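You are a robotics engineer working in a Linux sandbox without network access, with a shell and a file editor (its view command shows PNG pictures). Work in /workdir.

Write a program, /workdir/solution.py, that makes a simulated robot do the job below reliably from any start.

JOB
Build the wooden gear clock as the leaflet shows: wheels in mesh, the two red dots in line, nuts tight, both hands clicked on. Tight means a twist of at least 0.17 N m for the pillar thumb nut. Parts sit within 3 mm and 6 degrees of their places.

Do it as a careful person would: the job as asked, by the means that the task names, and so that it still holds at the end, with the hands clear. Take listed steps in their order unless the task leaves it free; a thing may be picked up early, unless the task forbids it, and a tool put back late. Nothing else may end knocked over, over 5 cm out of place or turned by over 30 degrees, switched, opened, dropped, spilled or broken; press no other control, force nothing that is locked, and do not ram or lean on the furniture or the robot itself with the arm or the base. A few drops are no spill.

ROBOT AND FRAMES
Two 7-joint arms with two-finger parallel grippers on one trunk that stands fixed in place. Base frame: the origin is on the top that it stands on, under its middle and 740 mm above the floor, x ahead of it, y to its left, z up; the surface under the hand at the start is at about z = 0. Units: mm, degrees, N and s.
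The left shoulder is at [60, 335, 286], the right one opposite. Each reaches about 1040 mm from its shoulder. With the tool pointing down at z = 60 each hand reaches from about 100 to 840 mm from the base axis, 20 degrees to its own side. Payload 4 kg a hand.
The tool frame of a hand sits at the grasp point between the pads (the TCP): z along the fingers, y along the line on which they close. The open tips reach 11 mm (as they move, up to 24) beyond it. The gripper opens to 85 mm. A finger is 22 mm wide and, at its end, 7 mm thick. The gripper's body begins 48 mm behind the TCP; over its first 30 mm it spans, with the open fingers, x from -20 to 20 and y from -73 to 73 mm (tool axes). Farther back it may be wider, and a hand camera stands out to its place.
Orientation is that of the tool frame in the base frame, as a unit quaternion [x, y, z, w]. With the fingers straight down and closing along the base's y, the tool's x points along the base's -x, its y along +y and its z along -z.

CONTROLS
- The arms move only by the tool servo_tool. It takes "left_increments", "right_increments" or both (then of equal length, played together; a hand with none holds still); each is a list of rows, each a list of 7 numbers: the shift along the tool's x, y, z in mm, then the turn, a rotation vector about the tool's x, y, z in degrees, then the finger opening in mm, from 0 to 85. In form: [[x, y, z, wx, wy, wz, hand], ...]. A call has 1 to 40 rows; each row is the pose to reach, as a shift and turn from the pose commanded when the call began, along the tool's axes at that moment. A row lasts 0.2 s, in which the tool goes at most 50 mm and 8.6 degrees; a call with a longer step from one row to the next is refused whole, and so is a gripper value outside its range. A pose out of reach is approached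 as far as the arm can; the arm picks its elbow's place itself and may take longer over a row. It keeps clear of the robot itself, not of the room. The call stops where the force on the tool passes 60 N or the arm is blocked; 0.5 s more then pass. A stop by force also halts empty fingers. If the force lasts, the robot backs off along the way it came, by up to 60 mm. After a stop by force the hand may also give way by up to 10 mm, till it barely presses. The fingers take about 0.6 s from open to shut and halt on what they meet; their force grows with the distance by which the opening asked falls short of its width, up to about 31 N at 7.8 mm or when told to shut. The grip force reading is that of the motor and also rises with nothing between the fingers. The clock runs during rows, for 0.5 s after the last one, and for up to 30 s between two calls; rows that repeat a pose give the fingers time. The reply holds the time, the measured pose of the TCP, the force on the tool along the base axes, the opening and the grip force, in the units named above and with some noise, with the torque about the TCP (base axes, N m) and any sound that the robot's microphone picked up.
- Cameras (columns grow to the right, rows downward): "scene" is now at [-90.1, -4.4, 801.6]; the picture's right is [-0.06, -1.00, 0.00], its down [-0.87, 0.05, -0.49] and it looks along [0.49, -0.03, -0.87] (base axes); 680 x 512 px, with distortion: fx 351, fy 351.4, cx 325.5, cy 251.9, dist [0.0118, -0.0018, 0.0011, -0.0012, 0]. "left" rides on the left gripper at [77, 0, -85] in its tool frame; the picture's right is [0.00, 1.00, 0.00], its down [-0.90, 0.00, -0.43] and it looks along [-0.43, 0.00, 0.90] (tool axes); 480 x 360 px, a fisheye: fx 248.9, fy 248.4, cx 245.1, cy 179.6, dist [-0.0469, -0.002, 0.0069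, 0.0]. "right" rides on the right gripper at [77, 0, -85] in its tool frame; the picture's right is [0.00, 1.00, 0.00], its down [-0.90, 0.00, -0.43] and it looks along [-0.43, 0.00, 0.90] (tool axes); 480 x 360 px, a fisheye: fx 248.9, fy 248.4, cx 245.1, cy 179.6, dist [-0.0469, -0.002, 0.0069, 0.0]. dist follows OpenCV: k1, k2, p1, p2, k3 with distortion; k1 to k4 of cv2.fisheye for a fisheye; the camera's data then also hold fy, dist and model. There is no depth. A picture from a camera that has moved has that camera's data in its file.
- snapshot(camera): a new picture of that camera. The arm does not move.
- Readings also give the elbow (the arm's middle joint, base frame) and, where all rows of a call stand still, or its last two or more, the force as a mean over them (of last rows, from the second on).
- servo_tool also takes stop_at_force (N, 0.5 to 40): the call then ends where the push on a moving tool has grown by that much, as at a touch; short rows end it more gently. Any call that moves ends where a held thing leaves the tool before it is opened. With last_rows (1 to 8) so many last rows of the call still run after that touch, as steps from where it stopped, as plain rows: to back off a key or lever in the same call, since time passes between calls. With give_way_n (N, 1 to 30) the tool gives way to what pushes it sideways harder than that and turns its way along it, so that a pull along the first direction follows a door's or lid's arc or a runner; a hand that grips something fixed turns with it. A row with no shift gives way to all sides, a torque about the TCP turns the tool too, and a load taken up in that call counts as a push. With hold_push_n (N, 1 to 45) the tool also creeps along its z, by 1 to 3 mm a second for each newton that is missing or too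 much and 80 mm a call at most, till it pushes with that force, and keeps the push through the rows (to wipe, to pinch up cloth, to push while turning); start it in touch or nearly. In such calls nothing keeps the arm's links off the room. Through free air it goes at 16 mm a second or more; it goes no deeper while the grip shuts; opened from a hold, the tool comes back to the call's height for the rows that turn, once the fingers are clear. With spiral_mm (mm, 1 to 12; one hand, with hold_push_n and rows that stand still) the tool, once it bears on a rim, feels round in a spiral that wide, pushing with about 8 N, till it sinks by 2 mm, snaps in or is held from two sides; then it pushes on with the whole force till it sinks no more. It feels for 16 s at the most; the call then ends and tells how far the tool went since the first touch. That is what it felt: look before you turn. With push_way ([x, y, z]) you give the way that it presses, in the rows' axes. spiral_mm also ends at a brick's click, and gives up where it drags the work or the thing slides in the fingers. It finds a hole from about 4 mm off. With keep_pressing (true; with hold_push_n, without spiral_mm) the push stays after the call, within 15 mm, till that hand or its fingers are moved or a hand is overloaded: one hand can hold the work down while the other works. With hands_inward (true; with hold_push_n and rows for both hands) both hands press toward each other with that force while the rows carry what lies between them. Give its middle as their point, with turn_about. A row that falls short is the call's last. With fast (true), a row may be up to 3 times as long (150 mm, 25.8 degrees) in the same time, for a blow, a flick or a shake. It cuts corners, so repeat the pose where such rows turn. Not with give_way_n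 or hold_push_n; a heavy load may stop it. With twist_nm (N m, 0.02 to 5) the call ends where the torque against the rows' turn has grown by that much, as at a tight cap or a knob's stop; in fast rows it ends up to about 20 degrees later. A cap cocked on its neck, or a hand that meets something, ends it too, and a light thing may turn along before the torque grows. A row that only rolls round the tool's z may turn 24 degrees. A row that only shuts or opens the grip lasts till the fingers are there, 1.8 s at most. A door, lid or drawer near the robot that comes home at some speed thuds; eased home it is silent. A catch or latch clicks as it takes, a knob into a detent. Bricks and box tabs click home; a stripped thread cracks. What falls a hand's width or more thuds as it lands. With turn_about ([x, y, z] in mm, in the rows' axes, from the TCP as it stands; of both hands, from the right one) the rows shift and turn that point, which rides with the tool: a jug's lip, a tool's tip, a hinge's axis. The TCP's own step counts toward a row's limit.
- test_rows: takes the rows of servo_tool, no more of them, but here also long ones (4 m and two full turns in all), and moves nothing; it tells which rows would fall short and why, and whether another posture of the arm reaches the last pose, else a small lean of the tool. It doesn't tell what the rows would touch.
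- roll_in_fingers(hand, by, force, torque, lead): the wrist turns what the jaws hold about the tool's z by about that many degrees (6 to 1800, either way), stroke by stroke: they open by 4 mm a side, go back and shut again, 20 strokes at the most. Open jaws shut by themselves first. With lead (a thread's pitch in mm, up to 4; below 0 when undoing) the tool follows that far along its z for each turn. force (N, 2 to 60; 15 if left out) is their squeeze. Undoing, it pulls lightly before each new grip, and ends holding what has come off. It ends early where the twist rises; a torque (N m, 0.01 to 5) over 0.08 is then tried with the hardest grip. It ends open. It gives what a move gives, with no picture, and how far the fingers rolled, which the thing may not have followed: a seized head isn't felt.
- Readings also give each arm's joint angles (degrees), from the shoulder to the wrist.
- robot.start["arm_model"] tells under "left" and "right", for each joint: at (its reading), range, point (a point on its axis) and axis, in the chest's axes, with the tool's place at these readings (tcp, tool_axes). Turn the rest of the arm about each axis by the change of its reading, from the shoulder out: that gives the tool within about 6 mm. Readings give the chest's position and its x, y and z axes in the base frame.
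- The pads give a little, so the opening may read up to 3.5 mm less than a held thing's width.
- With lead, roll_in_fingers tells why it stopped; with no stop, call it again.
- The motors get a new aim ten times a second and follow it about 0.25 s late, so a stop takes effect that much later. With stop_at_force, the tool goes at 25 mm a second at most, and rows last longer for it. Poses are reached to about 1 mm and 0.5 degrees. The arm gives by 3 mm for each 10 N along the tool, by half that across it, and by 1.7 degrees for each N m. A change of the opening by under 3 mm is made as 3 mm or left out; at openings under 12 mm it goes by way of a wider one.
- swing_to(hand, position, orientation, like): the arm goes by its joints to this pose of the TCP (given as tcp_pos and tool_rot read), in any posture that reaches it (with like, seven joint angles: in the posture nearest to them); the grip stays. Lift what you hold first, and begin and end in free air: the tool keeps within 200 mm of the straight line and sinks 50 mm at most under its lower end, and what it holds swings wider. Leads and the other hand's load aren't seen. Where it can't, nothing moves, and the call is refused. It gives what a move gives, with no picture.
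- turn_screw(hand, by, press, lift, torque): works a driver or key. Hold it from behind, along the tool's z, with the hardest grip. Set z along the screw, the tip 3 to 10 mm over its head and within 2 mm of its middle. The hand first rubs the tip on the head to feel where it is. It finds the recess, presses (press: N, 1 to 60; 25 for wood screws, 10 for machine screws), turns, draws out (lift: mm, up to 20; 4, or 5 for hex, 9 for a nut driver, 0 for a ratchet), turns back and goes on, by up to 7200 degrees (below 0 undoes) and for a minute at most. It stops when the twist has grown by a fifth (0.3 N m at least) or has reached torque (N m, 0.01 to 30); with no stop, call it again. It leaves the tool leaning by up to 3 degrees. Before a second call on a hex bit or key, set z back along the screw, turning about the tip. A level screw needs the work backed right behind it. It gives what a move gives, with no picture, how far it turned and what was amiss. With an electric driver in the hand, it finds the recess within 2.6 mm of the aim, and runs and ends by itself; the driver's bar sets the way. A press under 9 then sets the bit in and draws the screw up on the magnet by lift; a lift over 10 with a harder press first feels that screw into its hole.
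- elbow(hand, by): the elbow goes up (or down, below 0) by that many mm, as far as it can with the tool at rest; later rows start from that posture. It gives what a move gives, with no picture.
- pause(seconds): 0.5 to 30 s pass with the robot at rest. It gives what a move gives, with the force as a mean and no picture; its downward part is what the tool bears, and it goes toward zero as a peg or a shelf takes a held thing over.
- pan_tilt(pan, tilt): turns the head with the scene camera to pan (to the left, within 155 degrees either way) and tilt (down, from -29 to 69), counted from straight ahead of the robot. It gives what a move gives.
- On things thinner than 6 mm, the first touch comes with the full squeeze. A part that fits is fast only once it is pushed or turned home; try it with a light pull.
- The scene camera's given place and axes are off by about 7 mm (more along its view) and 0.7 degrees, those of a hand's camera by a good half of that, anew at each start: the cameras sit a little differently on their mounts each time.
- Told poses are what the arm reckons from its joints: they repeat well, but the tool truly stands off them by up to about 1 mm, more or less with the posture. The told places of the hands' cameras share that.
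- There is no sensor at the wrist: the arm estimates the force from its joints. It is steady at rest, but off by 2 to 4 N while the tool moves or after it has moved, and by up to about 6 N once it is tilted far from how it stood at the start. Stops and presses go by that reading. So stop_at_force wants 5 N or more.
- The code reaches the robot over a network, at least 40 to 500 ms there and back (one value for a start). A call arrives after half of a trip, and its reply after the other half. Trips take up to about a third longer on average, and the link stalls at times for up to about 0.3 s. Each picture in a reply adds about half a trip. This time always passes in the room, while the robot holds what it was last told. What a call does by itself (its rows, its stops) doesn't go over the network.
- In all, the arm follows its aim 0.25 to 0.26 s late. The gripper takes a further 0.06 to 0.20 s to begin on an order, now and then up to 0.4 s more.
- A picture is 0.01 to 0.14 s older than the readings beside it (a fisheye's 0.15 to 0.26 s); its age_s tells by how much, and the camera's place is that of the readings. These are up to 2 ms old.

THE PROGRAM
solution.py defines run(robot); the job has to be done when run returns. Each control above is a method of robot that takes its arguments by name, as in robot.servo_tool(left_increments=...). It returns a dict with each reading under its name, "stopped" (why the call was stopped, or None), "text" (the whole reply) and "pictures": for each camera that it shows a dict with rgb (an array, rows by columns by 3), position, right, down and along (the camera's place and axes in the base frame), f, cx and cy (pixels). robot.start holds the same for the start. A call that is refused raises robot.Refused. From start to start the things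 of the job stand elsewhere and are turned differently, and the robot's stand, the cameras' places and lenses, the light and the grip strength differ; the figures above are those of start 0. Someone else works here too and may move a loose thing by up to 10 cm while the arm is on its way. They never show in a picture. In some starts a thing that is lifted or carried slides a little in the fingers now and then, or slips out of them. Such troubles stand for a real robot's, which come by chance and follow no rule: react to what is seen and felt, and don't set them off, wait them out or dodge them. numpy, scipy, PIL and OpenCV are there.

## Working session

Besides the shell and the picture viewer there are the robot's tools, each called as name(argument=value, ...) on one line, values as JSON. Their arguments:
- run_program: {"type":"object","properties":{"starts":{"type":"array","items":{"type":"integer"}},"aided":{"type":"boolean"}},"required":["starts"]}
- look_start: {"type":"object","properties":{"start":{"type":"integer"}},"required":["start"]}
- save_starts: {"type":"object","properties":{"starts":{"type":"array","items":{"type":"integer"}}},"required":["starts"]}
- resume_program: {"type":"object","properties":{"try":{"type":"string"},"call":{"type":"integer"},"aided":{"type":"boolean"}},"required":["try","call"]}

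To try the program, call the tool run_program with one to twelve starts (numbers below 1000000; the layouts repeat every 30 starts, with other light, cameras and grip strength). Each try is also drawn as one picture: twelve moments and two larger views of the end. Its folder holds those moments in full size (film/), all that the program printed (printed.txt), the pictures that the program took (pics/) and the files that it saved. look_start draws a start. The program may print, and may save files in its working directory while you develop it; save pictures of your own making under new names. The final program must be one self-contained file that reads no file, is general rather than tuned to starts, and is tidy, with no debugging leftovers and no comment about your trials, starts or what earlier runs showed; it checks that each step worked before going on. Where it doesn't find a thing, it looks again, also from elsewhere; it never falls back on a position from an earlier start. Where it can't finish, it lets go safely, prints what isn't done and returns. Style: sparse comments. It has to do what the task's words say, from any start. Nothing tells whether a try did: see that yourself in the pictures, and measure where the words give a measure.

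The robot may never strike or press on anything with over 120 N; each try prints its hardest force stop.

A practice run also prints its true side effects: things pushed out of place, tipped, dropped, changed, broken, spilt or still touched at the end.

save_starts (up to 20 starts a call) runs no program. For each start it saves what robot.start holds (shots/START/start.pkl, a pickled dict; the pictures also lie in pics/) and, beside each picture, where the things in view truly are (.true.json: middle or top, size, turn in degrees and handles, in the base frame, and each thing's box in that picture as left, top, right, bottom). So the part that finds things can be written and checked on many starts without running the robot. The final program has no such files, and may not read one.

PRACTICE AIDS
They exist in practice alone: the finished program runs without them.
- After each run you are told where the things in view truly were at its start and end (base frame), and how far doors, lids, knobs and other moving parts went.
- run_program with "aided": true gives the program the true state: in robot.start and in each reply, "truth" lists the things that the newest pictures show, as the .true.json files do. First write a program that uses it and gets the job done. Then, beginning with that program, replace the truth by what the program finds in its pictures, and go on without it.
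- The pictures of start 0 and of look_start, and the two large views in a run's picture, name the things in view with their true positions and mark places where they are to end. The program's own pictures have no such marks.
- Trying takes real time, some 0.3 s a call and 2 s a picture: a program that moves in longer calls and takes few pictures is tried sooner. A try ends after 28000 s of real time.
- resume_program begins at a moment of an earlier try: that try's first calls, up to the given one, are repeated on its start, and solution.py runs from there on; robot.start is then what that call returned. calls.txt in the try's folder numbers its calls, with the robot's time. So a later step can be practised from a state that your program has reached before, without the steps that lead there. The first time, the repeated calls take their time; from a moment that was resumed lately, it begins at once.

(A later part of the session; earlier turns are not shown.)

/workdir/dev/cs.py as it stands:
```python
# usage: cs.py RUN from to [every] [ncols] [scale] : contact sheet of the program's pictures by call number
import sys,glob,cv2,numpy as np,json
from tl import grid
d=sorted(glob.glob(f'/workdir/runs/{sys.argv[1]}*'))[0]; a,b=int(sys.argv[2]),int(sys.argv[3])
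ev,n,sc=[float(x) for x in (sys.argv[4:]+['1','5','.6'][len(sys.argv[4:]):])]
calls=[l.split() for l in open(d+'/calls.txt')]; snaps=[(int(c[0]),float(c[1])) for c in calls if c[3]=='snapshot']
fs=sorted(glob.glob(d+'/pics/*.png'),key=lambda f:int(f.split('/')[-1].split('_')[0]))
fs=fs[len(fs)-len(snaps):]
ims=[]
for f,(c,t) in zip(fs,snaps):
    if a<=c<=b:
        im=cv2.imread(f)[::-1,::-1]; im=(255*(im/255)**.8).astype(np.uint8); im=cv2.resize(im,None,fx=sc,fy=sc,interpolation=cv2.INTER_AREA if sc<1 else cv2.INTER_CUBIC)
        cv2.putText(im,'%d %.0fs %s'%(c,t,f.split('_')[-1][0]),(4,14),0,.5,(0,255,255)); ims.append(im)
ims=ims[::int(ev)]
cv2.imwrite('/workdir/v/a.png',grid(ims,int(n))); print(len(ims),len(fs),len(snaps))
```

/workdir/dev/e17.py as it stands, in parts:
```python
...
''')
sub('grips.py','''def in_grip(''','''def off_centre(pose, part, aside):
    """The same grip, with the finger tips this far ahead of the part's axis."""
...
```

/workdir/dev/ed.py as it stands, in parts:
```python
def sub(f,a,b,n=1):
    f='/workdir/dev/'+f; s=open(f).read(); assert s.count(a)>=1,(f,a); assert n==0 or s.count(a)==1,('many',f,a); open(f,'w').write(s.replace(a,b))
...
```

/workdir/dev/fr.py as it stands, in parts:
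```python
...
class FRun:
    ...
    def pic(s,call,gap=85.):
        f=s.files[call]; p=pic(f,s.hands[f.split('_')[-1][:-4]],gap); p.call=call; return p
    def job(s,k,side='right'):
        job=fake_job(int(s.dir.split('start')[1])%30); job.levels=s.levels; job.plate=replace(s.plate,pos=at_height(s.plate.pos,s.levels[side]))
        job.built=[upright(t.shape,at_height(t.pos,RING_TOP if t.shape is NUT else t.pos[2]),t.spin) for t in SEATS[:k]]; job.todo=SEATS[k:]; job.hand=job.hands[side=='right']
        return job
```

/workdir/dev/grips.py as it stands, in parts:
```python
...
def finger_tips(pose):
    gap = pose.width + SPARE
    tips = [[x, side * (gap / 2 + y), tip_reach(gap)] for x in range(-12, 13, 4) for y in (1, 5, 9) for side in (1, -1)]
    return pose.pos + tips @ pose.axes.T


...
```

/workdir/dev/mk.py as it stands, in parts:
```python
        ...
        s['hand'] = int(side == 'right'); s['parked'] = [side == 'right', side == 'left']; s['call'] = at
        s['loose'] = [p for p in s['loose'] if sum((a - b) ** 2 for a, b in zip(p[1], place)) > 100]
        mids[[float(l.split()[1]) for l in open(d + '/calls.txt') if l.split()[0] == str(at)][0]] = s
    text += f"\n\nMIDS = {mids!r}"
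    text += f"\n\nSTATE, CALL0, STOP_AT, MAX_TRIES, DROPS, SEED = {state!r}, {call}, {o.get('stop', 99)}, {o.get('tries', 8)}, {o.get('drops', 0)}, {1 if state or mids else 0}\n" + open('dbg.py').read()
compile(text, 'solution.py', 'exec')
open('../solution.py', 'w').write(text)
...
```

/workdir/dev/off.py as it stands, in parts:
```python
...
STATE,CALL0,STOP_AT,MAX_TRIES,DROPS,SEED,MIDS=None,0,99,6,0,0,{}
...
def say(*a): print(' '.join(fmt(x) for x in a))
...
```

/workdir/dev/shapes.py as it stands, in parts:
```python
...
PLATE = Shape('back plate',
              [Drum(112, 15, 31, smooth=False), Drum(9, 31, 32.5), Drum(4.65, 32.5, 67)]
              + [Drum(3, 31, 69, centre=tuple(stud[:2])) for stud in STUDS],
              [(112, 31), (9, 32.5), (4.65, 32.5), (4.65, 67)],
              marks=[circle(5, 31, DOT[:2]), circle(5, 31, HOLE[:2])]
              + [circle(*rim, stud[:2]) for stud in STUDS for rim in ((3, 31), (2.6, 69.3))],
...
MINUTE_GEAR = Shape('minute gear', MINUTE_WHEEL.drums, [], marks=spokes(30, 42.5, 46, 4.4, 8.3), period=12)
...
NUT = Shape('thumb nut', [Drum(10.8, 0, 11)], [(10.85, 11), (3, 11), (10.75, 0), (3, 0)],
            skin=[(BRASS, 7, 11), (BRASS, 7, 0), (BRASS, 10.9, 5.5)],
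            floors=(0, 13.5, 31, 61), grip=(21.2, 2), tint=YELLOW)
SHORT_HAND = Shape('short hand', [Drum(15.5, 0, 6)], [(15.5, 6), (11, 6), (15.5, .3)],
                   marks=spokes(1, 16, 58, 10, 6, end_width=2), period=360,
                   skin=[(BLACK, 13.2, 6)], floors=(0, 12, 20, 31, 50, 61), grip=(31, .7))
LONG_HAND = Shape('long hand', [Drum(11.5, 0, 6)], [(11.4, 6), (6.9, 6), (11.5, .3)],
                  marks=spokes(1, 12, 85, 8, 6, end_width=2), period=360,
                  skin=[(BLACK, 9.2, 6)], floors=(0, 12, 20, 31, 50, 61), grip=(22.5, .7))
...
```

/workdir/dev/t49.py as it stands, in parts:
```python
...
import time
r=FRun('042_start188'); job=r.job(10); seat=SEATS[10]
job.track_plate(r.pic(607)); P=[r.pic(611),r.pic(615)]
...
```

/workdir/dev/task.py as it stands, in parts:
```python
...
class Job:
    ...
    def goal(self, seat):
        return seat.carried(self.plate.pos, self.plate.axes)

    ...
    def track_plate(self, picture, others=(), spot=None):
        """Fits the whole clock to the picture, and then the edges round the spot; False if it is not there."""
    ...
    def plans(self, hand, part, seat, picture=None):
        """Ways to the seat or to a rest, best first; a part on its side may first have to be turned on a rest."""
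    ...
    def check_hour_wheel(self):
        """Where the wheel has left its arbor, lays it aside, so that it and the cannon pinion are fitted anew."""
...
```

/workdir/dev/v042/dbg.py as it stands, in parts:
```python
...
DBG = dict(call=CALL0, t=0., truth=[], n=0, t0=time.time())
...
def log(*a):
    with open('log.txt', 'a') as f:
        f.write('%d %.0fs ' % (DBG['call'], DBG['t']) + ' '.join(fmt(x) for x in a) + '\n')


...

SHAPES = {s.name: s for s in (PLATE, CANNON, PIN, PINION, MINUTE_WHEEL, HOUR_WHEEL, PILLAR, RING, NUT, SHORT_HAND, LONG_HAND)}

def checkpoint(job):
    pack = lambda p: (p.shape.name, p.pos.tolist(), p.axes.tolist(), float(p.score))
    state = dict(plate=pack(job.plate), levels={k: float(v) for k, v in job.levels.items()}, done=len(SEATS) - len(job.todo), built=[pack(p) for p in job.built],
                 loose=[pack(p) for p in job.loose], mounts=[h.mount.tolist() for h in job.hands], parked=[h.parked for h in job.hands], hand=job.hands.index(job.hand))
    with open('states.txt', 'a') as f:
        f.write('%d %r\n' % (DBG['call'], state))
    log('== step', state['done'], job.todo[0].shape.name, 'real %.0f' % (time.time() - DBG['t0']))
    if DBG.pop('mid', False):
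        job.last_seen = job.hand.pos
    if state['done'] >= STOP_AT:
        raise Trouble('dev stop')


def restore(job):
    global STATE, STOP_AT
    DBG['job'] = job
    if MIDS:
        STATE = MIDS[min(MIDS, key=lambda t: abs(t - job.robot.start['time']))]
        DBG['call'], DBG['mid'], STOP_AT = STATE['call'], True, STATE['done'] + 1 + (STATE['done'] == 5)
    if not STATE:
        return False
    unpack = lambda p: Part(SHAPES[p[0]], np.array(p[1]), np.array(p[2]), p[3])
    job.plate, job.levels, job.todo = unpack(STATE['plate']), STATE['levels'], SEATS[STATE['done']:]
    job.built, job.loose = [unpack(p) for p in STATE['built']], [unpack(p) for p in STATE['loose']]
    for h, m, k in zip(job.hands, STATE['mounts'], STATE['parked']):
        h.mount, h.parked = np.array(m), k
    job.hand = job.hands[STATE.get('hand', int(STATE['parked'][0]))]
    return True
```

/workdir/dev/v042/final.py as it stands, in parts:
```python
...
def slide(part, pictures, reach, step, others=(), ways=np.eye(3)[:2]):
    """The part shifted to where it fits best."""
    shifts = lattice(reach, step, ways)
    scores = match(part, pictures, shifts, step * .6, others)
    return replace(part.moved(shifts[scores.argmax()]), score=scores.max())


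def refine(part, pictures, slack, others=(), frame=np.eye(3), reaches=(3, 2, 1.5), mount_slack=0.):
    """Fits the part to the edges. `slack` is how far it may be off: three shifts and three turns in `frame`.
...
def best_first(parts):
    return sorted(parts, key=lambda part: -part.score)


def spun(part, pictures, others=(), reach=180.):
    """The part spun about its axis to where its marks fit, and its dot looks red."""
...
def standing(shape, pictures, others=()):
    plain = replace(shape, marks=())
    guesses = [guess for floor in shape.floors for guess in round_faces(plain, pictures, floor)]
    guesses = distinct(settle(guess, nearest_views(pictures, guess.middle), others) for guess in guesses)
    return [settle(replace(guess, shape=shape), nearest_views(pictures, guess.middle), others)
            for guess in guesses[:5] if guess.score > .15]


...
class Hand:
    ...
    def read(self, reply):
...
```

View /workdir/v/a.png

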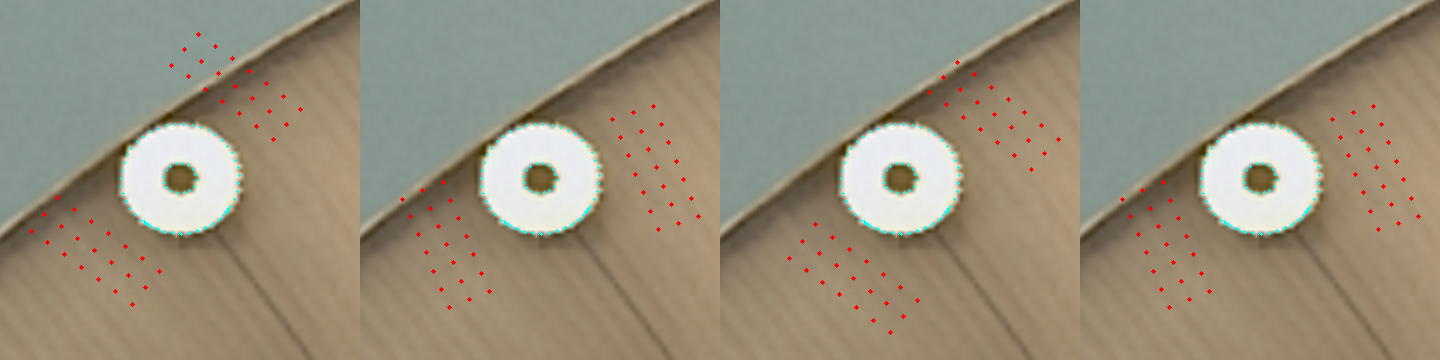

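```bash
cd /workdir/dev; python3 - <<'E'
from ed import *
sub('grips.py','for x in range(-12, 13, 4) for y','for x in range(-14, 15, 4) for y')
sub('mk.py','''    text += f"\\n\\nMIDS''','''    if 'fmid' in o: mids.update(ast.literal_eval(open('fmids.txt').read()))
    text += f"\\n\\nMIDS''')
sub('dbg.py','''    job.hand = job.hands[STATE.get(''','''    job.origins = {SHAPES[k]: np.array(v) for k, v in STATE.get('origins', {}).items()}
    job.hand = job.hands[STATE.get(''')
sub('dbg.py','SHAPES = {s.name: s for s in (PLATE,','SHAPES = {s.name: s for s in (MINUTE_GEAR, PLATE,')
sub('mk.py','''        s['loose'] = [p for''','''        s['origins'] = {p[0]: p[1] for p in ast.literal_eval(open(d + '/states.txt').readline().split(' ', 1)[1])['loose']}
        s['loose'] = [p for''')
E
sed -n 725,775p ../runs/042_start190/calls.txt | tr '\n' ';' | cut -c1-1500; echo; sed -n 484,512p ../runs/042_start200/calls.txt | tr '\n' ';'; echo; awk '$1>=880 && $1<=990' ../runs/041_start175/log.txt | cut -c1-200 | head -50; python3 cs.py 042_start190 740 790 1 7 .42
```

```text
725 1396.3 s servo_tool;726 1397.3 s pause;727 1397.6 s snapshot;728 1399.3 s servo_tool;729 1400.4 s servo_tool;730 1401.5 s pause;731 1401.5 s snapshot;732 1403.2 s servo_tool;733 1404.3 s pause;734 1404.3 s snapshot;735 1406.0 s servo_tool;736 1407.1 s pause;737 1407.1 s snapshot;738 1408.8 s servo_tool;739 1409.8 s pause;740 1409.9 s snapshot;741 1411.6 s servo_tool;742 1412.6 s pause;743 1412.7 s snapshot;744 1414.3 s servo_tool;745 1415.4 s pause;746 1415.4 s snapshot;747 1417.1 s servo_tool;748 1418.2 s pause;749 1418.2 s snapshot;750 1419.9 s servo_tool;751 1421.0 s pause;752 1421.0 s snapshot;753 1422.7 s servo_tool;754 1423.8 s pause;755 1423.8 s snapshot;756 1425.5 s servo_tool;757 1426.5 s pause;758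 1426.6 s snapshot;759 1428.3 s servo_tool;760 1429.3 s pause;761 1429.4 s snapshot;762 1431.0 s servo_tool;763 1432.1 s pause;764 1432.1 s snapshot;765 1433.8 s servo_tool;766 1434.8 s servo_tool;767 1436.2 s servo_tool;768 1436.2 s test_rows;769 1437.6 s servo_tool;770 1438.6 s pause;771 1438.7 s snapshot;772 1439.6 s test_rows;773 1442.2 s servo_tool;774 1443.2 s pause;775 1443.2 s snapshot;

484 693.1 s snapshot;485 694.5 s servo_tool;486 697.8 s servo_tool;487 701.9 s servo_tool;488 703.3 s servo_tool;489 705.1 s servo_tool;490 705.2 s test_rows;491 706.6 s servo_tool;492 707.7 s pause;493 707.8 s snapshot;494 708.8 s test_rows;495 711.2 s servo_tool;496 712.3 s pause;497 712.4 s snapshot;498 713.4 s test_rows;499 718.0 s servo_tool;500 719.1 s pause;501 719.2 s snapshot;502 720.2 s test_rows;503 721.0 s servo_tool;504 722.1 s pause;505 722.1 s snapshot;506 723.2 s test_rows;507 725.6 s servo_tool;508 726.6 s pause;509 726.7 s snapshot;510 727.8 s test_rows;511 731.6 s servo_tool;512 732.6 s pause;
883 1760s    plate [0.11 -0.12 0.00] -0.17 0.76 ERR[0.10 -0.30 0.00] T0 S-0.2
886 1767s pressed 14 [0.97 0.99 -0.58] [-2.00 -0.10 1.90] True []
888 1772s pressed 24 [0.57 1.09 -0.38] [-0.30 0.60 1.90] True []
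890 1777s pressed 38 [0.57 0.89 -0.58] [0.90 -0.40 3.70] True []
893 1780s TROUBLE short hand it has not clicked on
897 1783s    plate [-0.05 0.18 0.00] 0.03 0.76 ERR[0.10 -0.10 0.00] T0 S-0.2
897 1783s seated? [-0.53 -0.10 0.81] 0.00 -22.9 0.43 ERR[0.70 1.60 4.90] T171 S174.9
901 1789s    plate [-0.00 0.01 0.00] 0.06 0.78 ERR[0.10 -0.10 0.00] T0 S-0.1
901 1789s seated? [-0.82 -0.63 -1.47] 0.00 -29.5 0.50 ERR[-0.50 2.80 2.60] T171 S168.4
905 1796s    plate [-0.10 -0.02 0.00] -0.01 0.77 ERR[-0.00 -0.10 0.00] T0 S-0.1
905 1796s seated? [-0.38 -0.57 -0.38] 0.00 -11.6 0.47 ERR[2.60 -1.70 3.70] T171 S-173.8
914 1804s    ~ (row 26: the arm would meet the robot's body; short by 0.0 mm and 9.0 
915 1804s    ~ (row 24: the arm would meet the robot's body; short by 0.0 mm and 9.0 
928 1836s inspected right short hand [218.5 -88.5 69.5] 15.2 -147.2 0.54 [0.38 0.07 0.10 0.54] ERR[1.30 0.70 -1.60] T171 S178.8
929 1836s grip right 36.7 [217.3 -95.4 94.2] -135.2 0.00 -9.25 31 to seat
936 1856s hover [-0.08 0.01 1.29] 0.56 ERR[1.30 0.70 -0.40] T171 S178.9
938 1861s closed 30.4 [0.20 -0.43 0.02] [-0.60 0.30 1.70] J [38 20 -9 134 -14 26 11]
940 1862s    offset -1.00 0.42 0.42 0.38
940 1862s in hand [5.83 0.00 25.2] [-0.00 0.00 0.00] [-0.00 -0.00 0.08] 0.42 ERR[1.50 1.40 -0.40] T171 S178.8
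946 1868s    offset -0.50 0.42 0.42 0.42
946 1868s in hand [5.83 0.00 25.2] [0.00 -0.00 -0.00] [-0.00 0.00 -0.08] 0.47 ERR[1.00 1.50 0.10] T172 S179.8
946 1868s    plate [0.20 0.10 0.00] 0.04 0.73 ERR[0.20 -0.00 0.00] T0 S-0.1
946 1868s    near [0.03 0.21 0.00] 0.47
950 1873s    offset -1.00 0.42 0.42 0.38
950 1873s in hand [5.83 -0.00 25.2] [-0.00 -0.00 -0.00] [-0.00 0.00 -0.06] 0.41 ERR[0.50 1.10 -0.00] T172 S179.8
950 1873s    plate [-0.31 0.02 0.00] -0.06 0.75 ERR[-0.10 0.20 0.00] T0 S-0.1
952 1878s    rise [0.25 0.62 1.03] [-1.20 -0.40 1.80] True
952 1878s    rise [0.25 0.62 1.03] [-1.20 -0.40 1.80] True
958 1883s    plate [0.10 -0.14 0.00] -0.07 0.77 ERR[0.30 0.10 0.00] T0 S-0.2
958 1883s seated? [-0.49 0.19 0.28] 0.00 0.12 0.62 ERR[1.30 0.90 -0.70] T172 S180.0
963 1888s    plate [-0.20 -0.37 0.00] -0.09 0.75 ERR[0.10 -0.30 0.00] T0 S-0.3
966 1895s pressed 14 [1.29 -0.98 -0.08] [3.90 -2.60 6.60] True []
968 1899s pressed 24 [-0.01 0.32 -1.48] [-0.70 1.10 1.70] True []
970 1905s pressed 38 [0.39 0.52 -1.28] [-1.40 -0.60 2.10] True []
973 1908s TROUBLE short hand it has not clicked on
977 1911s    plate [-0.48 0.78 0.00] -0.01 0.76 ERR[0.60 -0.50 0.00] T0 S-0.3
977 1911s seated? [-0.22 0.09 -0.63] 0.00 -5.48 0.61 ERR[-0.30 0.30 -0.60] T172 S-179.7
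982 1916s    plate [0.11 -0.12 0.00] -0.09 0.75 ERR[0.70 -0.70 0.00] T0 S-0.4
985 1923s pressed 14 [0.75 0.76 -0.67] [-1.20 0.90 2.30] True []
987 1928s pressed 24 [2.45 0.76 -0.17] [1.20 -0.50 4.60] True []
989 1933s pressed 38 [-0.15 0.06 -2.77] [-0.10 1.50 -0.60] True []
14 374 374
```

View /workdir/v/a.png

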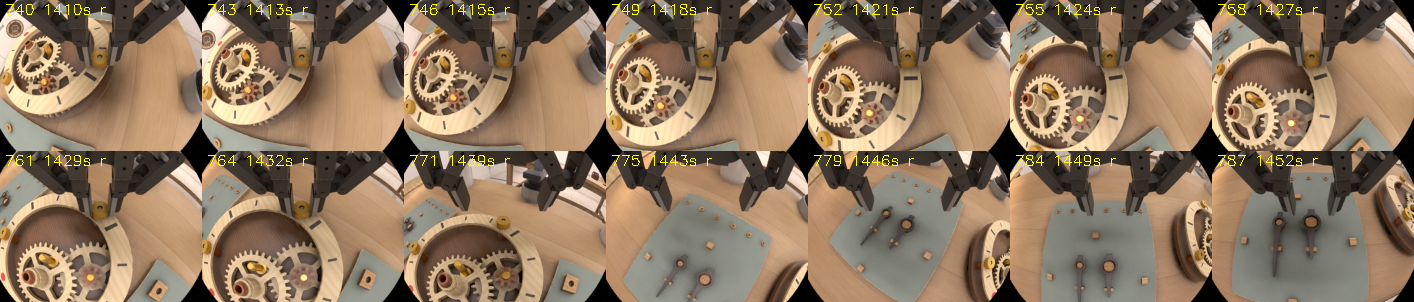

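```bash
cd /workdir/dev; cat > t51.py <<'E'
from fr import *
pack = lambda p: (p.shape.name, np.round(p.pos,2).tolist(), np.round(p.axes,6).tolist(), float(p.score))
mids={}
for run,call,step,pics_,loose in (('042_start190',770,11,(764,771),[(SHORT_HAND,(775,779)),(LONG_HAND,(775,779))]),('042_start188',606,10,(607,),[(NUT,(611,615))]),('042_start200',492,7,(493,),[])):
    r=FRun(run); job=r.job(step)
    if step>9:
        best=max((refine(spun(slide(job.clock,[r.pic(pics_[-1])],30,1.5),[r.pic(pics_[-1])],reach=30),[r.pic(pics_[-1])],(3,3,0,0,0,2),reaches=(5,3,2,1.5)),),key=lambda c:c.score)
        job.plate=replace(best,shape=PLATE)
    ok=job.track_plate(r.pic(pics_[-1])); say(run,ok,job.plate.pos,job.plate.spin,job.plate.score)
    L=[best_first(standing(s,[r.pic(c) for c in cs]))[0] for s,cs in loose]; say([(p.shape.name,p.pos,p.score) for p in L])
    t=[float(l.split()[1]) for l in open(r.dir+'/calls.txt') if l.split()[0]==str(call)][0]
    mids[t]=dict(plate=pack(job.plate),levels={k:float(v) for k,v in r.levels.items()},done=step,built=[pack(p) for p in job.built],loose=[pack(p) for p in L],mounts=[r.hands[s].mount.tolist() for s in ('left','right')],parked=[True,False],hand=1,call=call)
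    if step==11:
        job.loose=L; P=r.pic(771); h=job.hand; h.view=lambda *a,**k:P
        def fit(seat):
            w=job.loose[-1]; say('rest',seat.pos,'wheel',w.pos,w.score)
            for x in job.hands:
                pl=list(job.plans(x,w,seat,P)); say(x.side,len(pl),[(round(q.cost),q.pose.pos.round(),round(q.pose.yaw),round(q.pose.pitch),q.target is seat) for q in pl[:2]])
            job.loose[-1]=job.goal(seat); job.loose[-1].score=1
        job.fit=fit; job.check_hour_wheel(); c=job.loose[-1]
        for x in job.hands:
            pl=list(job.plans(x,c,job.todo[0],P)); say(x.side,len(pl),[(round(q.cost),q.pose.pos.round(),round(q.pose.yaw),round(q.pose.pitch),q.target is job.todo[0]) for q in pl[:2]])
open('fmids.txt','w').write(repr(mids))
E
python3 t51.py; python3 - <<'E'
from ed import *
sub('dbg.py','''        job.last_seen = job.hand.pos
''','''        job.last_seen = job.hand.pos if STATE['done'] != 10 else None
        job.vain_presses = 2 * (STATE['call'] == 893)
''')
E
python3 mk.py mid=041_start175:893 fmid; sed -n 893p ../runs/041_start175/calls.txt
```

```text
left [0.16 1.13 -1.73 -0.37 -0.24 0.16] [330.0 -10.4 -0.61] -0.10 0.78
right [0.77 1.68 -1.97 -0.25 0.37 -0.06] [332.4 -9.50 -0.75] 0.03 0.79
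042_start190 True [336.1 10.4 -0.75] -20.2 0.48
[[short hand [370.7 -248.2 20.2] 0.54] [long hand [370.4 -300.2 21.1] 0.60]]
rest [-23.9 -89.3 61.0] wheel [362.1 20.9 39.9] 0.66
left 80 [[2 [362.0 21.0 76.0] 57 0 True] [2 [362.0 21.0 76.0] 65 0 True]]
right 80 [[2 [362.0 21.0 76.0] -123 0 True] [2 [362.0 21.0 76.0] -115 0 True]]
left 80 [[5 [362.0 21.0 79.0] 60 0 True] [7 [362.0 21.0 79.0] 68 0 True]]
right 80 [[5 [362.0 21.0 79.0] -120 0 True] [7 [362.0 21.0 79.0] -112 0 True]]
left [-1.03 -1.06 -5.33 -0.40 0.10 0.26] [239.2 -51.3 -0.47] -7.84 0.81
right [4.27 0.36 6.94 0.05 0.46 -0.10] [237.4 -51.0 -0.57] -7.87 0.84
042_start188 True [236.1 -49.1 -0.57] -10.1 0.71
[[thumb nut [241.9 -457.3 -1.14] 0.69]]
left [-2.76 2.22 -4.97 -0.06 0.70 0.14] [336.1 43.7 -0.90] 4.52 0.79
right [2.86 -3.99 2.73 0.30 -0.03 0.09] [333.5 43.3 -1.15] 4.55 0.78
042_start200 False [333.5 43.3 -1.15] 4.55 0.00
[]
2128 lines
893 1780.2 s servo_tool
```

resume_program(try="042_start190", call=770, aided=true)

```text
start 190: the program ran to its end; ended at 1628 s after 180 calls; force stops 0; side effects: none; picture: runs/043_start190/film.png
truly, at the start (base frame, mm): walnut back plate middle [333.0, -10.0, 35.0], turned -90.0 degrees; brass arbor pin middle [337.0, 157.0, 30.0], turned -4.0 degrees; cannon pinion middle [393.0, 180.0, 44.0], turned -90.0 degrees; minute wheel middle [281.0, 290.0, 30.0], turned -90.0 degrees; hour wheel middle [403.0, 290.0, 38.0], turned -90.0 degrees; chapter ring middle [403.0, -275.0, 23.0], turned -90.0 degrees; ring pillar middle [248.0, -175.0, 27.0], turned -90.0 degrees; ring pillar middle [248.0, -255.0, 27.0], turned -90.0 degrees; ring pillar middle [248.0, -335.0, 27.0], turned -90.0 degrees; pillar thumb nut middle [248.0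, -215.0, 21.0], turned -90.0 degrees; pillar thumb nut middle [248.0, -295.0, 21.0], turned -90.0 degrees; pillar thumb nut middle [169.0, -366.0, 6.0], turned 123.0 degrees; short black pointer middle [388.0, -249.0, 23.0], turned -90.0 degrees; long black pointer middle [404.0, -301.0, 23.0], turned -90.0 degrees; gear clock leaflet middle [621.0, 35.0, 133.0], turned -89.0 degrees; wheel rack middle [343.0, 245.0, 13.0], turned -90.0 degrees
truly, at the end (base frame, mm): walnut back plate middle [336.0, 10.0, 35.0], turned -110.0 degrees; brass arbor pin middle [311.0, 64.0, 41.0], turned -30.0 degrees; cannon pinion middle [337.0, 10.0, 59.0], turned 8.0 degrees; minute wheel middle [311.0, 65.0, 43.0], turned 84.0 degrees; hour wheel middle [336.0, 10.0, 60.0], turned -3.0 degrees; chapter ring middle [337.0, 10.0, 58.0], turned -110.0 degrees; ring pillar middle [390.0, 85.0, 43.0], turned -110.0 degrees; ring pillar middle [375.0, -74.0, 43.0], turned -110.0 degrees; pillar thumb nut middle [375.0, -75.0, 66.0], turned -119.0 degrees; pillar thumb nut middle [244.0, 18.0, 66.0], turned -106.0 degrees; pillar thumb nut middle [390.0, 85.0, 66.0], turned 101.0 degrees; short black pointer middle [350.0, 20.0, 74.0], turned -55.0 degrees; long black pointer middle [404.0, -301.0, 23.0], turned -90.0 degrees; green cloth middle [232.0, 629.0, 17.0], its own corners [[191.0, 744.0, 1.0], [220.0, 652.0, 1.0], [348.0, 533.0, 1.0], [168.0, 592.0, 1.0]], 25% lying open; chapter ring board middle [363.0, -275.0, 12.0], turned -90.0 degrees; wheel rack middle [343.0, 245.0, 13.0], turned -90.0 degrees
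Stopped. dev stop.
Not fitted: long hand.
```

resume_program(try="042_start200", call=492, aided=true)

```text
start 200: the program ran to its end; ended at 771 s after 55 calls; force stops 0; side effects: none; picture: runs/044_start200/film.png
truly, at the start (base frame, mm): walnut back plate middle [334.0, 44.0, 35.0], turned -86.0 degrees; brass arbor pin middle [264.0, 269.0, 19.0], turned -178.0 degrees; cannon pinion middle [399.0, 231.0, 44.0], turned -90.0 degrees; minute wheel middle [287.0, 340.0, 30.0], turned -90.0 degrees; hour wheel middle [409.0, 341.0, 38.0], turned -90.0 degrees; chapter ring middle [391.0, -230.0, 23.0], turned -93.0 degrees; ring pillar middle [242.0, -122.0, 27.0], turned -93.0 degrees; ring pillar middle [238.0, -202.0, 27.0], turned -93.0 degrees; ring pillar middle [232.0, -299.0, 24.0], turned -24.0 degrees; pillar thumb nut middle [240.0, -162.0, 21.0], turned -93.0 degrees; pillar thumb nut middle [235.0, -242.0, 21.0], turned -93.0 degrees; pillar thumb nut middle [150.0, -329.0, 6.0], turned 36.0 degrees; short black pointer middle [378.0, -203.0, 23.0], turned -93.0 degrees; long black pointer middle [391.0, -256.0, 23.0], turned -93.0 degrees; gear clock leaflet middle [617.0, 123.0, 133.0], turned -90.0 degrees; chapter ring board middle [351.0, -228.0, 12.0], turned -93.0 degrees
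truly, at the end (base frame, mm): walnut back plate middle [335.0, 43.0, 35.0], turned -85.0 degrees; brass arbor pin middle [289.0, 82.0, 41.0], turned -7.0 degrees; cannon pinion middle [335.0, 43.0, 59.0], turned -91.0 degrees; minute wheel middle [289.0, 82.0, 43.0], turned -116.0 degrees; hour wheel middle [335.0, 43.0, 60.0], turned -91.0 degrees; chapter ring middle [335.0, 43.0, 58.0], turned -85.0 degrees; ring pillar middle [351.0, 134.0, 43.0], turned -104.0 degrees; ring pillar middle [248.0, 12.0, 43.0], turned 21.0 degrees; pillar thumb nut middle [240.0, -162.0, 21.0], turned -93.0 degrees; pillar thumb nut middle [235.0, -242.0, 21.0], turned -93.0 degrees; pillar thumb nut middle [150.0, -329.0, 6.0], turned 36.0 degrees; short black pointer middle [378.0, -203.0, 23.0], turned -93.0 degrees; long black pointer middle [391.0, -256.0, 23.0], turned -93.0 degrees; wheel rack middle [349.0, 295.0, 13.0], turned -90.0 degrees; green cloth middle [232.0, 679.0, 17.0], its own corners [[191.0, 794.0, 1.0], [220.0, 702.0, 1.0], [348.0, 583.0, 1.0], [168.0, 642.0, 1.0]], 25% lying open; chapter ring board middle [351.0, -228.0, 12.0], turned -93.0 degrees
Stopped. dev stop.
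Not fitted: thumb nut, thumb nut, thumb nut, short hand, long hand.
```

```bash
ls /workdir/runs | tail -3
```

```text
042_start205
043_start190
044_start200
```

```bash
cd /workdir/runs; ls | tail -4; grep -v "plate \[\|offset\|near \[" 043_start190/log.txt | cut -c1-190 | head -70; echo; grep -v "plate \[\|offset\|near \[" 044_start200/log.txt | cut -c1-190 | head -30
```

```text
042_start203
042_start205
043_start190
044_start200
0 0s seed 1
774 1441s hour wheel [26.0 9.37 -0.77] 0.66
774 1441s == step 9 cannon pinion real 2485
784 1452s inspected left hour wheel [362.2 19.7 40.0] 0.00 -18.1 0.67 [0.67] ERR[-0.80 -0.30 -0.50] T1 S-10.1
785 1452s grip left 1.32 [362.2 19.7 75.7] 56.9 0.00 0.00 24 to seat
792 1459s hover [-0.02 -0.14 0.50] 0.67 ERR[-0.80 -0.40 -0.00] T1 S-10.1
794 1463s closed 24.8 [0.51 0.03 0.22] [0.10 -0.10 0.00] J [29 37 -24 107 23 41 57]
796 1464s in hand [0.23 0.00 35.9] [0.19 0.35 -0.00] [-1.00 0.15 0.13] 0.62 ERR[-0.50 -0.80 -0.00] T1 S-10.0
805 1475s set down [-0.01 -0.16 0.91] [0.00 0.70 0.90] True 57.0 0.04
807 1477s == step 9 cannon pinion real 2549
811 1480s mate -16.4 0.54
819 1486s inspected left cannon pinion [361.5 19.8 30.8] 0.00 17.3 0.65 [0.65] ERR[-0.50 -0.20 -0.20] T0 S15.3
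820 1486s grip left 0.38 [361.5 19.8 78.8] 47.3 0.00 0.00 15.4 to seat
827 1491s hover [0.16 -0.06 0.34] 0.59 ERR[-0.40 -0.30 0.10] T0 S15.4
829 1495s closed 16.0 [-0.22 -0.03 0.00] [0.20 0.10 -0.30] J [26 38 -28 106 26 42 64]
831 1496s in hand [-0.21 0.00 48.0] [0.00 -0.00 -0.00] [0.00 -0.00 0.44] 0.55 ERR[-0.50 -0.20 0.10] T0 S14.9
837 1500s in hand [-0.21 -0.00 48.0] [0.00 0.00 0.00] [-0.00 0.00 2.54] 0.50 ERR[0.30 -0.30 0.00] T0 S-4.6
841 1504s in hand [-0.21 0.00 48.0] [0.00 0.00 0.00] [-0.00 0.00 -0.13] 0.50 ERR[-0.50 -0.40 -0.50] T0 S-4.8
843 1512s    rise [0.27 -0.25 6.44] [1.20 -0.30 1.30] True
843 1512s    rise [0.27 -0.25 6.44] [1.20 -0.30 1.30] True
844 1517s    rise [0.54 -0.17 0.34] [-1.40 0.90 6.70] False
850 1522s seated? [0.10 -0.27 0.02] 0.00 -16.2 0.48 ERR[-0.30 -0.20 -0.60] T0 S14.9
850 1522s DONE cannon pinion
850 1522s == step 10 hour wheel real 2654
854 1525s mate -28.4 0.53
864 1535s inspected right hour wheel [282.5 -64.8 61.2] 0.00 -108.0 0.70 [0.70] ERR[-0.50 0.20 0.70] T0 S-10.0
865 1535s grip right 0.12 [282.5 -64.8 96.9] -93.0 0.00 0.00 24 to seat
872 1542s hover [0.21 -0.23 0.00] 0.71 ERR[-0.30 -0.00 0.70] T0 S-9.9
874 1546s closed 22.7 [0.28 -0.49 -0.21] [1.00 0.90 1.60] J [44 25 -7 122 6 34 32]
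876 1547s in hand [0.62 0.00 35.5] [-0.35 -0.11 -0.00] [0.01 0.39 -5.11] 0.65 ERR[-0.10 0.50 -0.30] T1 S-9.8
882 1551s in hand [0.27 -0.11 35.5] [-0.03 0.06 -0.00] [-0.24 0.08 -0.01] 0.64 ERR[-0.70 0.60 -0.30] T0 S-10.2
886 1555s in hand [0.24 -0.05 35.5] [0.10 0.01 -0.00] [-0.02 0.02 0.04] 0.64 ERR[-0.30 -0.10 0.60] T0 S-9.7
888 1565s    rise [0.09 0.11 0.78] [-0.10 0.60 1.00] True
888 1565s    rise [0.09 0.11 0.78] [-0.10 0.60 1.00] True
894 1570s seated? [-0.12 0.63 1.39] 0.15 -22.3 0.69 ERR[0.00 0.50 0.10] T0 S-9.7
894 1570s DONE hour wheel
898 1574s hour wheel [0.12 0.30 0.74] 0.67
898 1574s == step 11 short hand real 2738
906 1580s inspected right short hand [370.6 -248.1 21.0] 0.00 -0.18 0.57 [0.57] ERR[-0.40 0.90 1.00] T0 S-0.2
907 1580s grip right 3.51 [370.6 -248.1 44.9] -180.2 0.00 0.00 31 to seat
914 1588s hover [0.79 -1.00 -0.14] 0.54 ERR[0.40 0.00 0.90] T0 S0.3
916 1592s closed 30.7 [0.48 0.27 -0.10] [0.70 0.30 1.70] J [22 30 10 130 -15 21 0]
918 1593s in hand [-0.48 0.00 23.8] [-0.00 0.00 0.00] [-0.00 -0.00 0.60] 0.47 ERR[0.40 0.20 0.90] T0 S-0.3
924 1598s in hand [-0.48 0.00 23.8] [0.00 -0.00 0.00] [0.00 0.00 -0.29] 0.48 ERR[0.20 0.50 0.70] T0 S-0.1
928 1602s in hand [-0.48 0.00 23.8] [-0.00 0.00 0.00] [0.00 -0.00 0.49] 0.46 ERR[-0.10 -0.60 0.60] T0 S-0.7
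930 1606s    rise [0.31 0.55 1.65] [0.50 0.20 1.40] True
930 1606s    rise [0.31 0.55 1.65] [0.50 0.20 1.40] True
936 1610s seated? [-0.13 0.11 0.72] 0.00 0.03 0.52 ERR[0.20 -0.70 -0.00] T0 S-0.4
944 1620s    ! servo_tool heard: snap
944 1620s pressed 14 [0.39 0.85 -0.72] [-1.20 0.20 2.70] True [heard: snap]
947 1623s DONE short hand
947 1623s == step 12 long hand real 2815

0 0s seed 1
492 0s == step 7 chapter ring real 612
496 710s seated? [-0.08 0.08 20.0] 0.38 0.44 0.44 ERR[-2.00 -1.70 8.80] T6 S2.0
500 714s seated? [0.31 0.62 16.9] 1.40 2.27 0.44 ERR[-1.80 -1.20 5.70] T6 S3.8
504 721s seated? [0.90 1.79 10.6] 5.88 -1.79 0.90 ERR[-0.70 -0.20 -0.50] T6 S-0.2
514 733s inspected left chapter ring [335.6 44.9 64.5] 6.09 2.84 0.94 [0.94] ERR[-0.10 -0.30 -0.50] T6 S-0.2
515 733s grip left 7.67 [415.0 93.3 82.3] 122.8 0.00 1.67 25.1 to seat
522 742s hover [0.33 -0.08 0.72] 0.94 ERR[0.20 -0.40 0.20] T6 S-0.1
524 745s closed 26.0 [-0.49 0.39 -0.03] [-3.40 0.40 2.10] J [34 34 2 107 -5 40 29]
526 746s in hand [-1.60 92.3 20.7] [0.52 -0.62 0.00] [-0.14 0.09 -0.48] 0.89 ERR[-0.20 -0.60 0.20] T6 S0.3
532 751s in hand [-1.08 91.7 20.7] [0.74 -0.04 0.00] [0.12 0.21 -0.35] 0.84 ERR[0.10 0.00 -0.40] T1 S-0.1
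536 755s in hand [-0.34 91.7 20.7] [-0.05 -0.04 -0.00] [0.16 -0.21 0.02] 0.90 ERR[0.70 -0.00 0.20] T0 S-0.1
538 760s    rise [0.84 0.20 1.27] [-1.40 0.60 0.30] True
538 760s    rise [0.84 0.20 1.27] [-1.40 0.60 0.30] True
544 766s seated? [-0.11 -0.14 0.31] 0.15 0.22 0.92 ERR[-0.30 -0.00 -0.60] T0 S0.0
544 766s DONE chapter ring
544 766s == step 8 thumb nut real 671
```

```bash
cd /workdir/dev; python3 mk.py final; python3 lint.py | head -20; mkdir -p v045; cp head.py shapes.py vision.py motion.py grips.py task.py v045/; cp ../solution.py v045/final.py; grep -c "DBG\|log(" ../solution.py
```

```text
1923 lines
unused local ends in spokes
unused local x in joined
unused local y in joined
unused local z in joined
unused local gap in grey
unused local now in misses
unused local plain in standing
unused local start in rows
unused local axes in rows
unused local attempt in travel
unused local size in box_points
unused local low in clearance
unused local swings in closing_lines
unused local gap in finger_tips
unused param part in others
unused local others in take_stock
unused local radius in rests
unused local z in rests
unused local period in rests
unused def run
9
```

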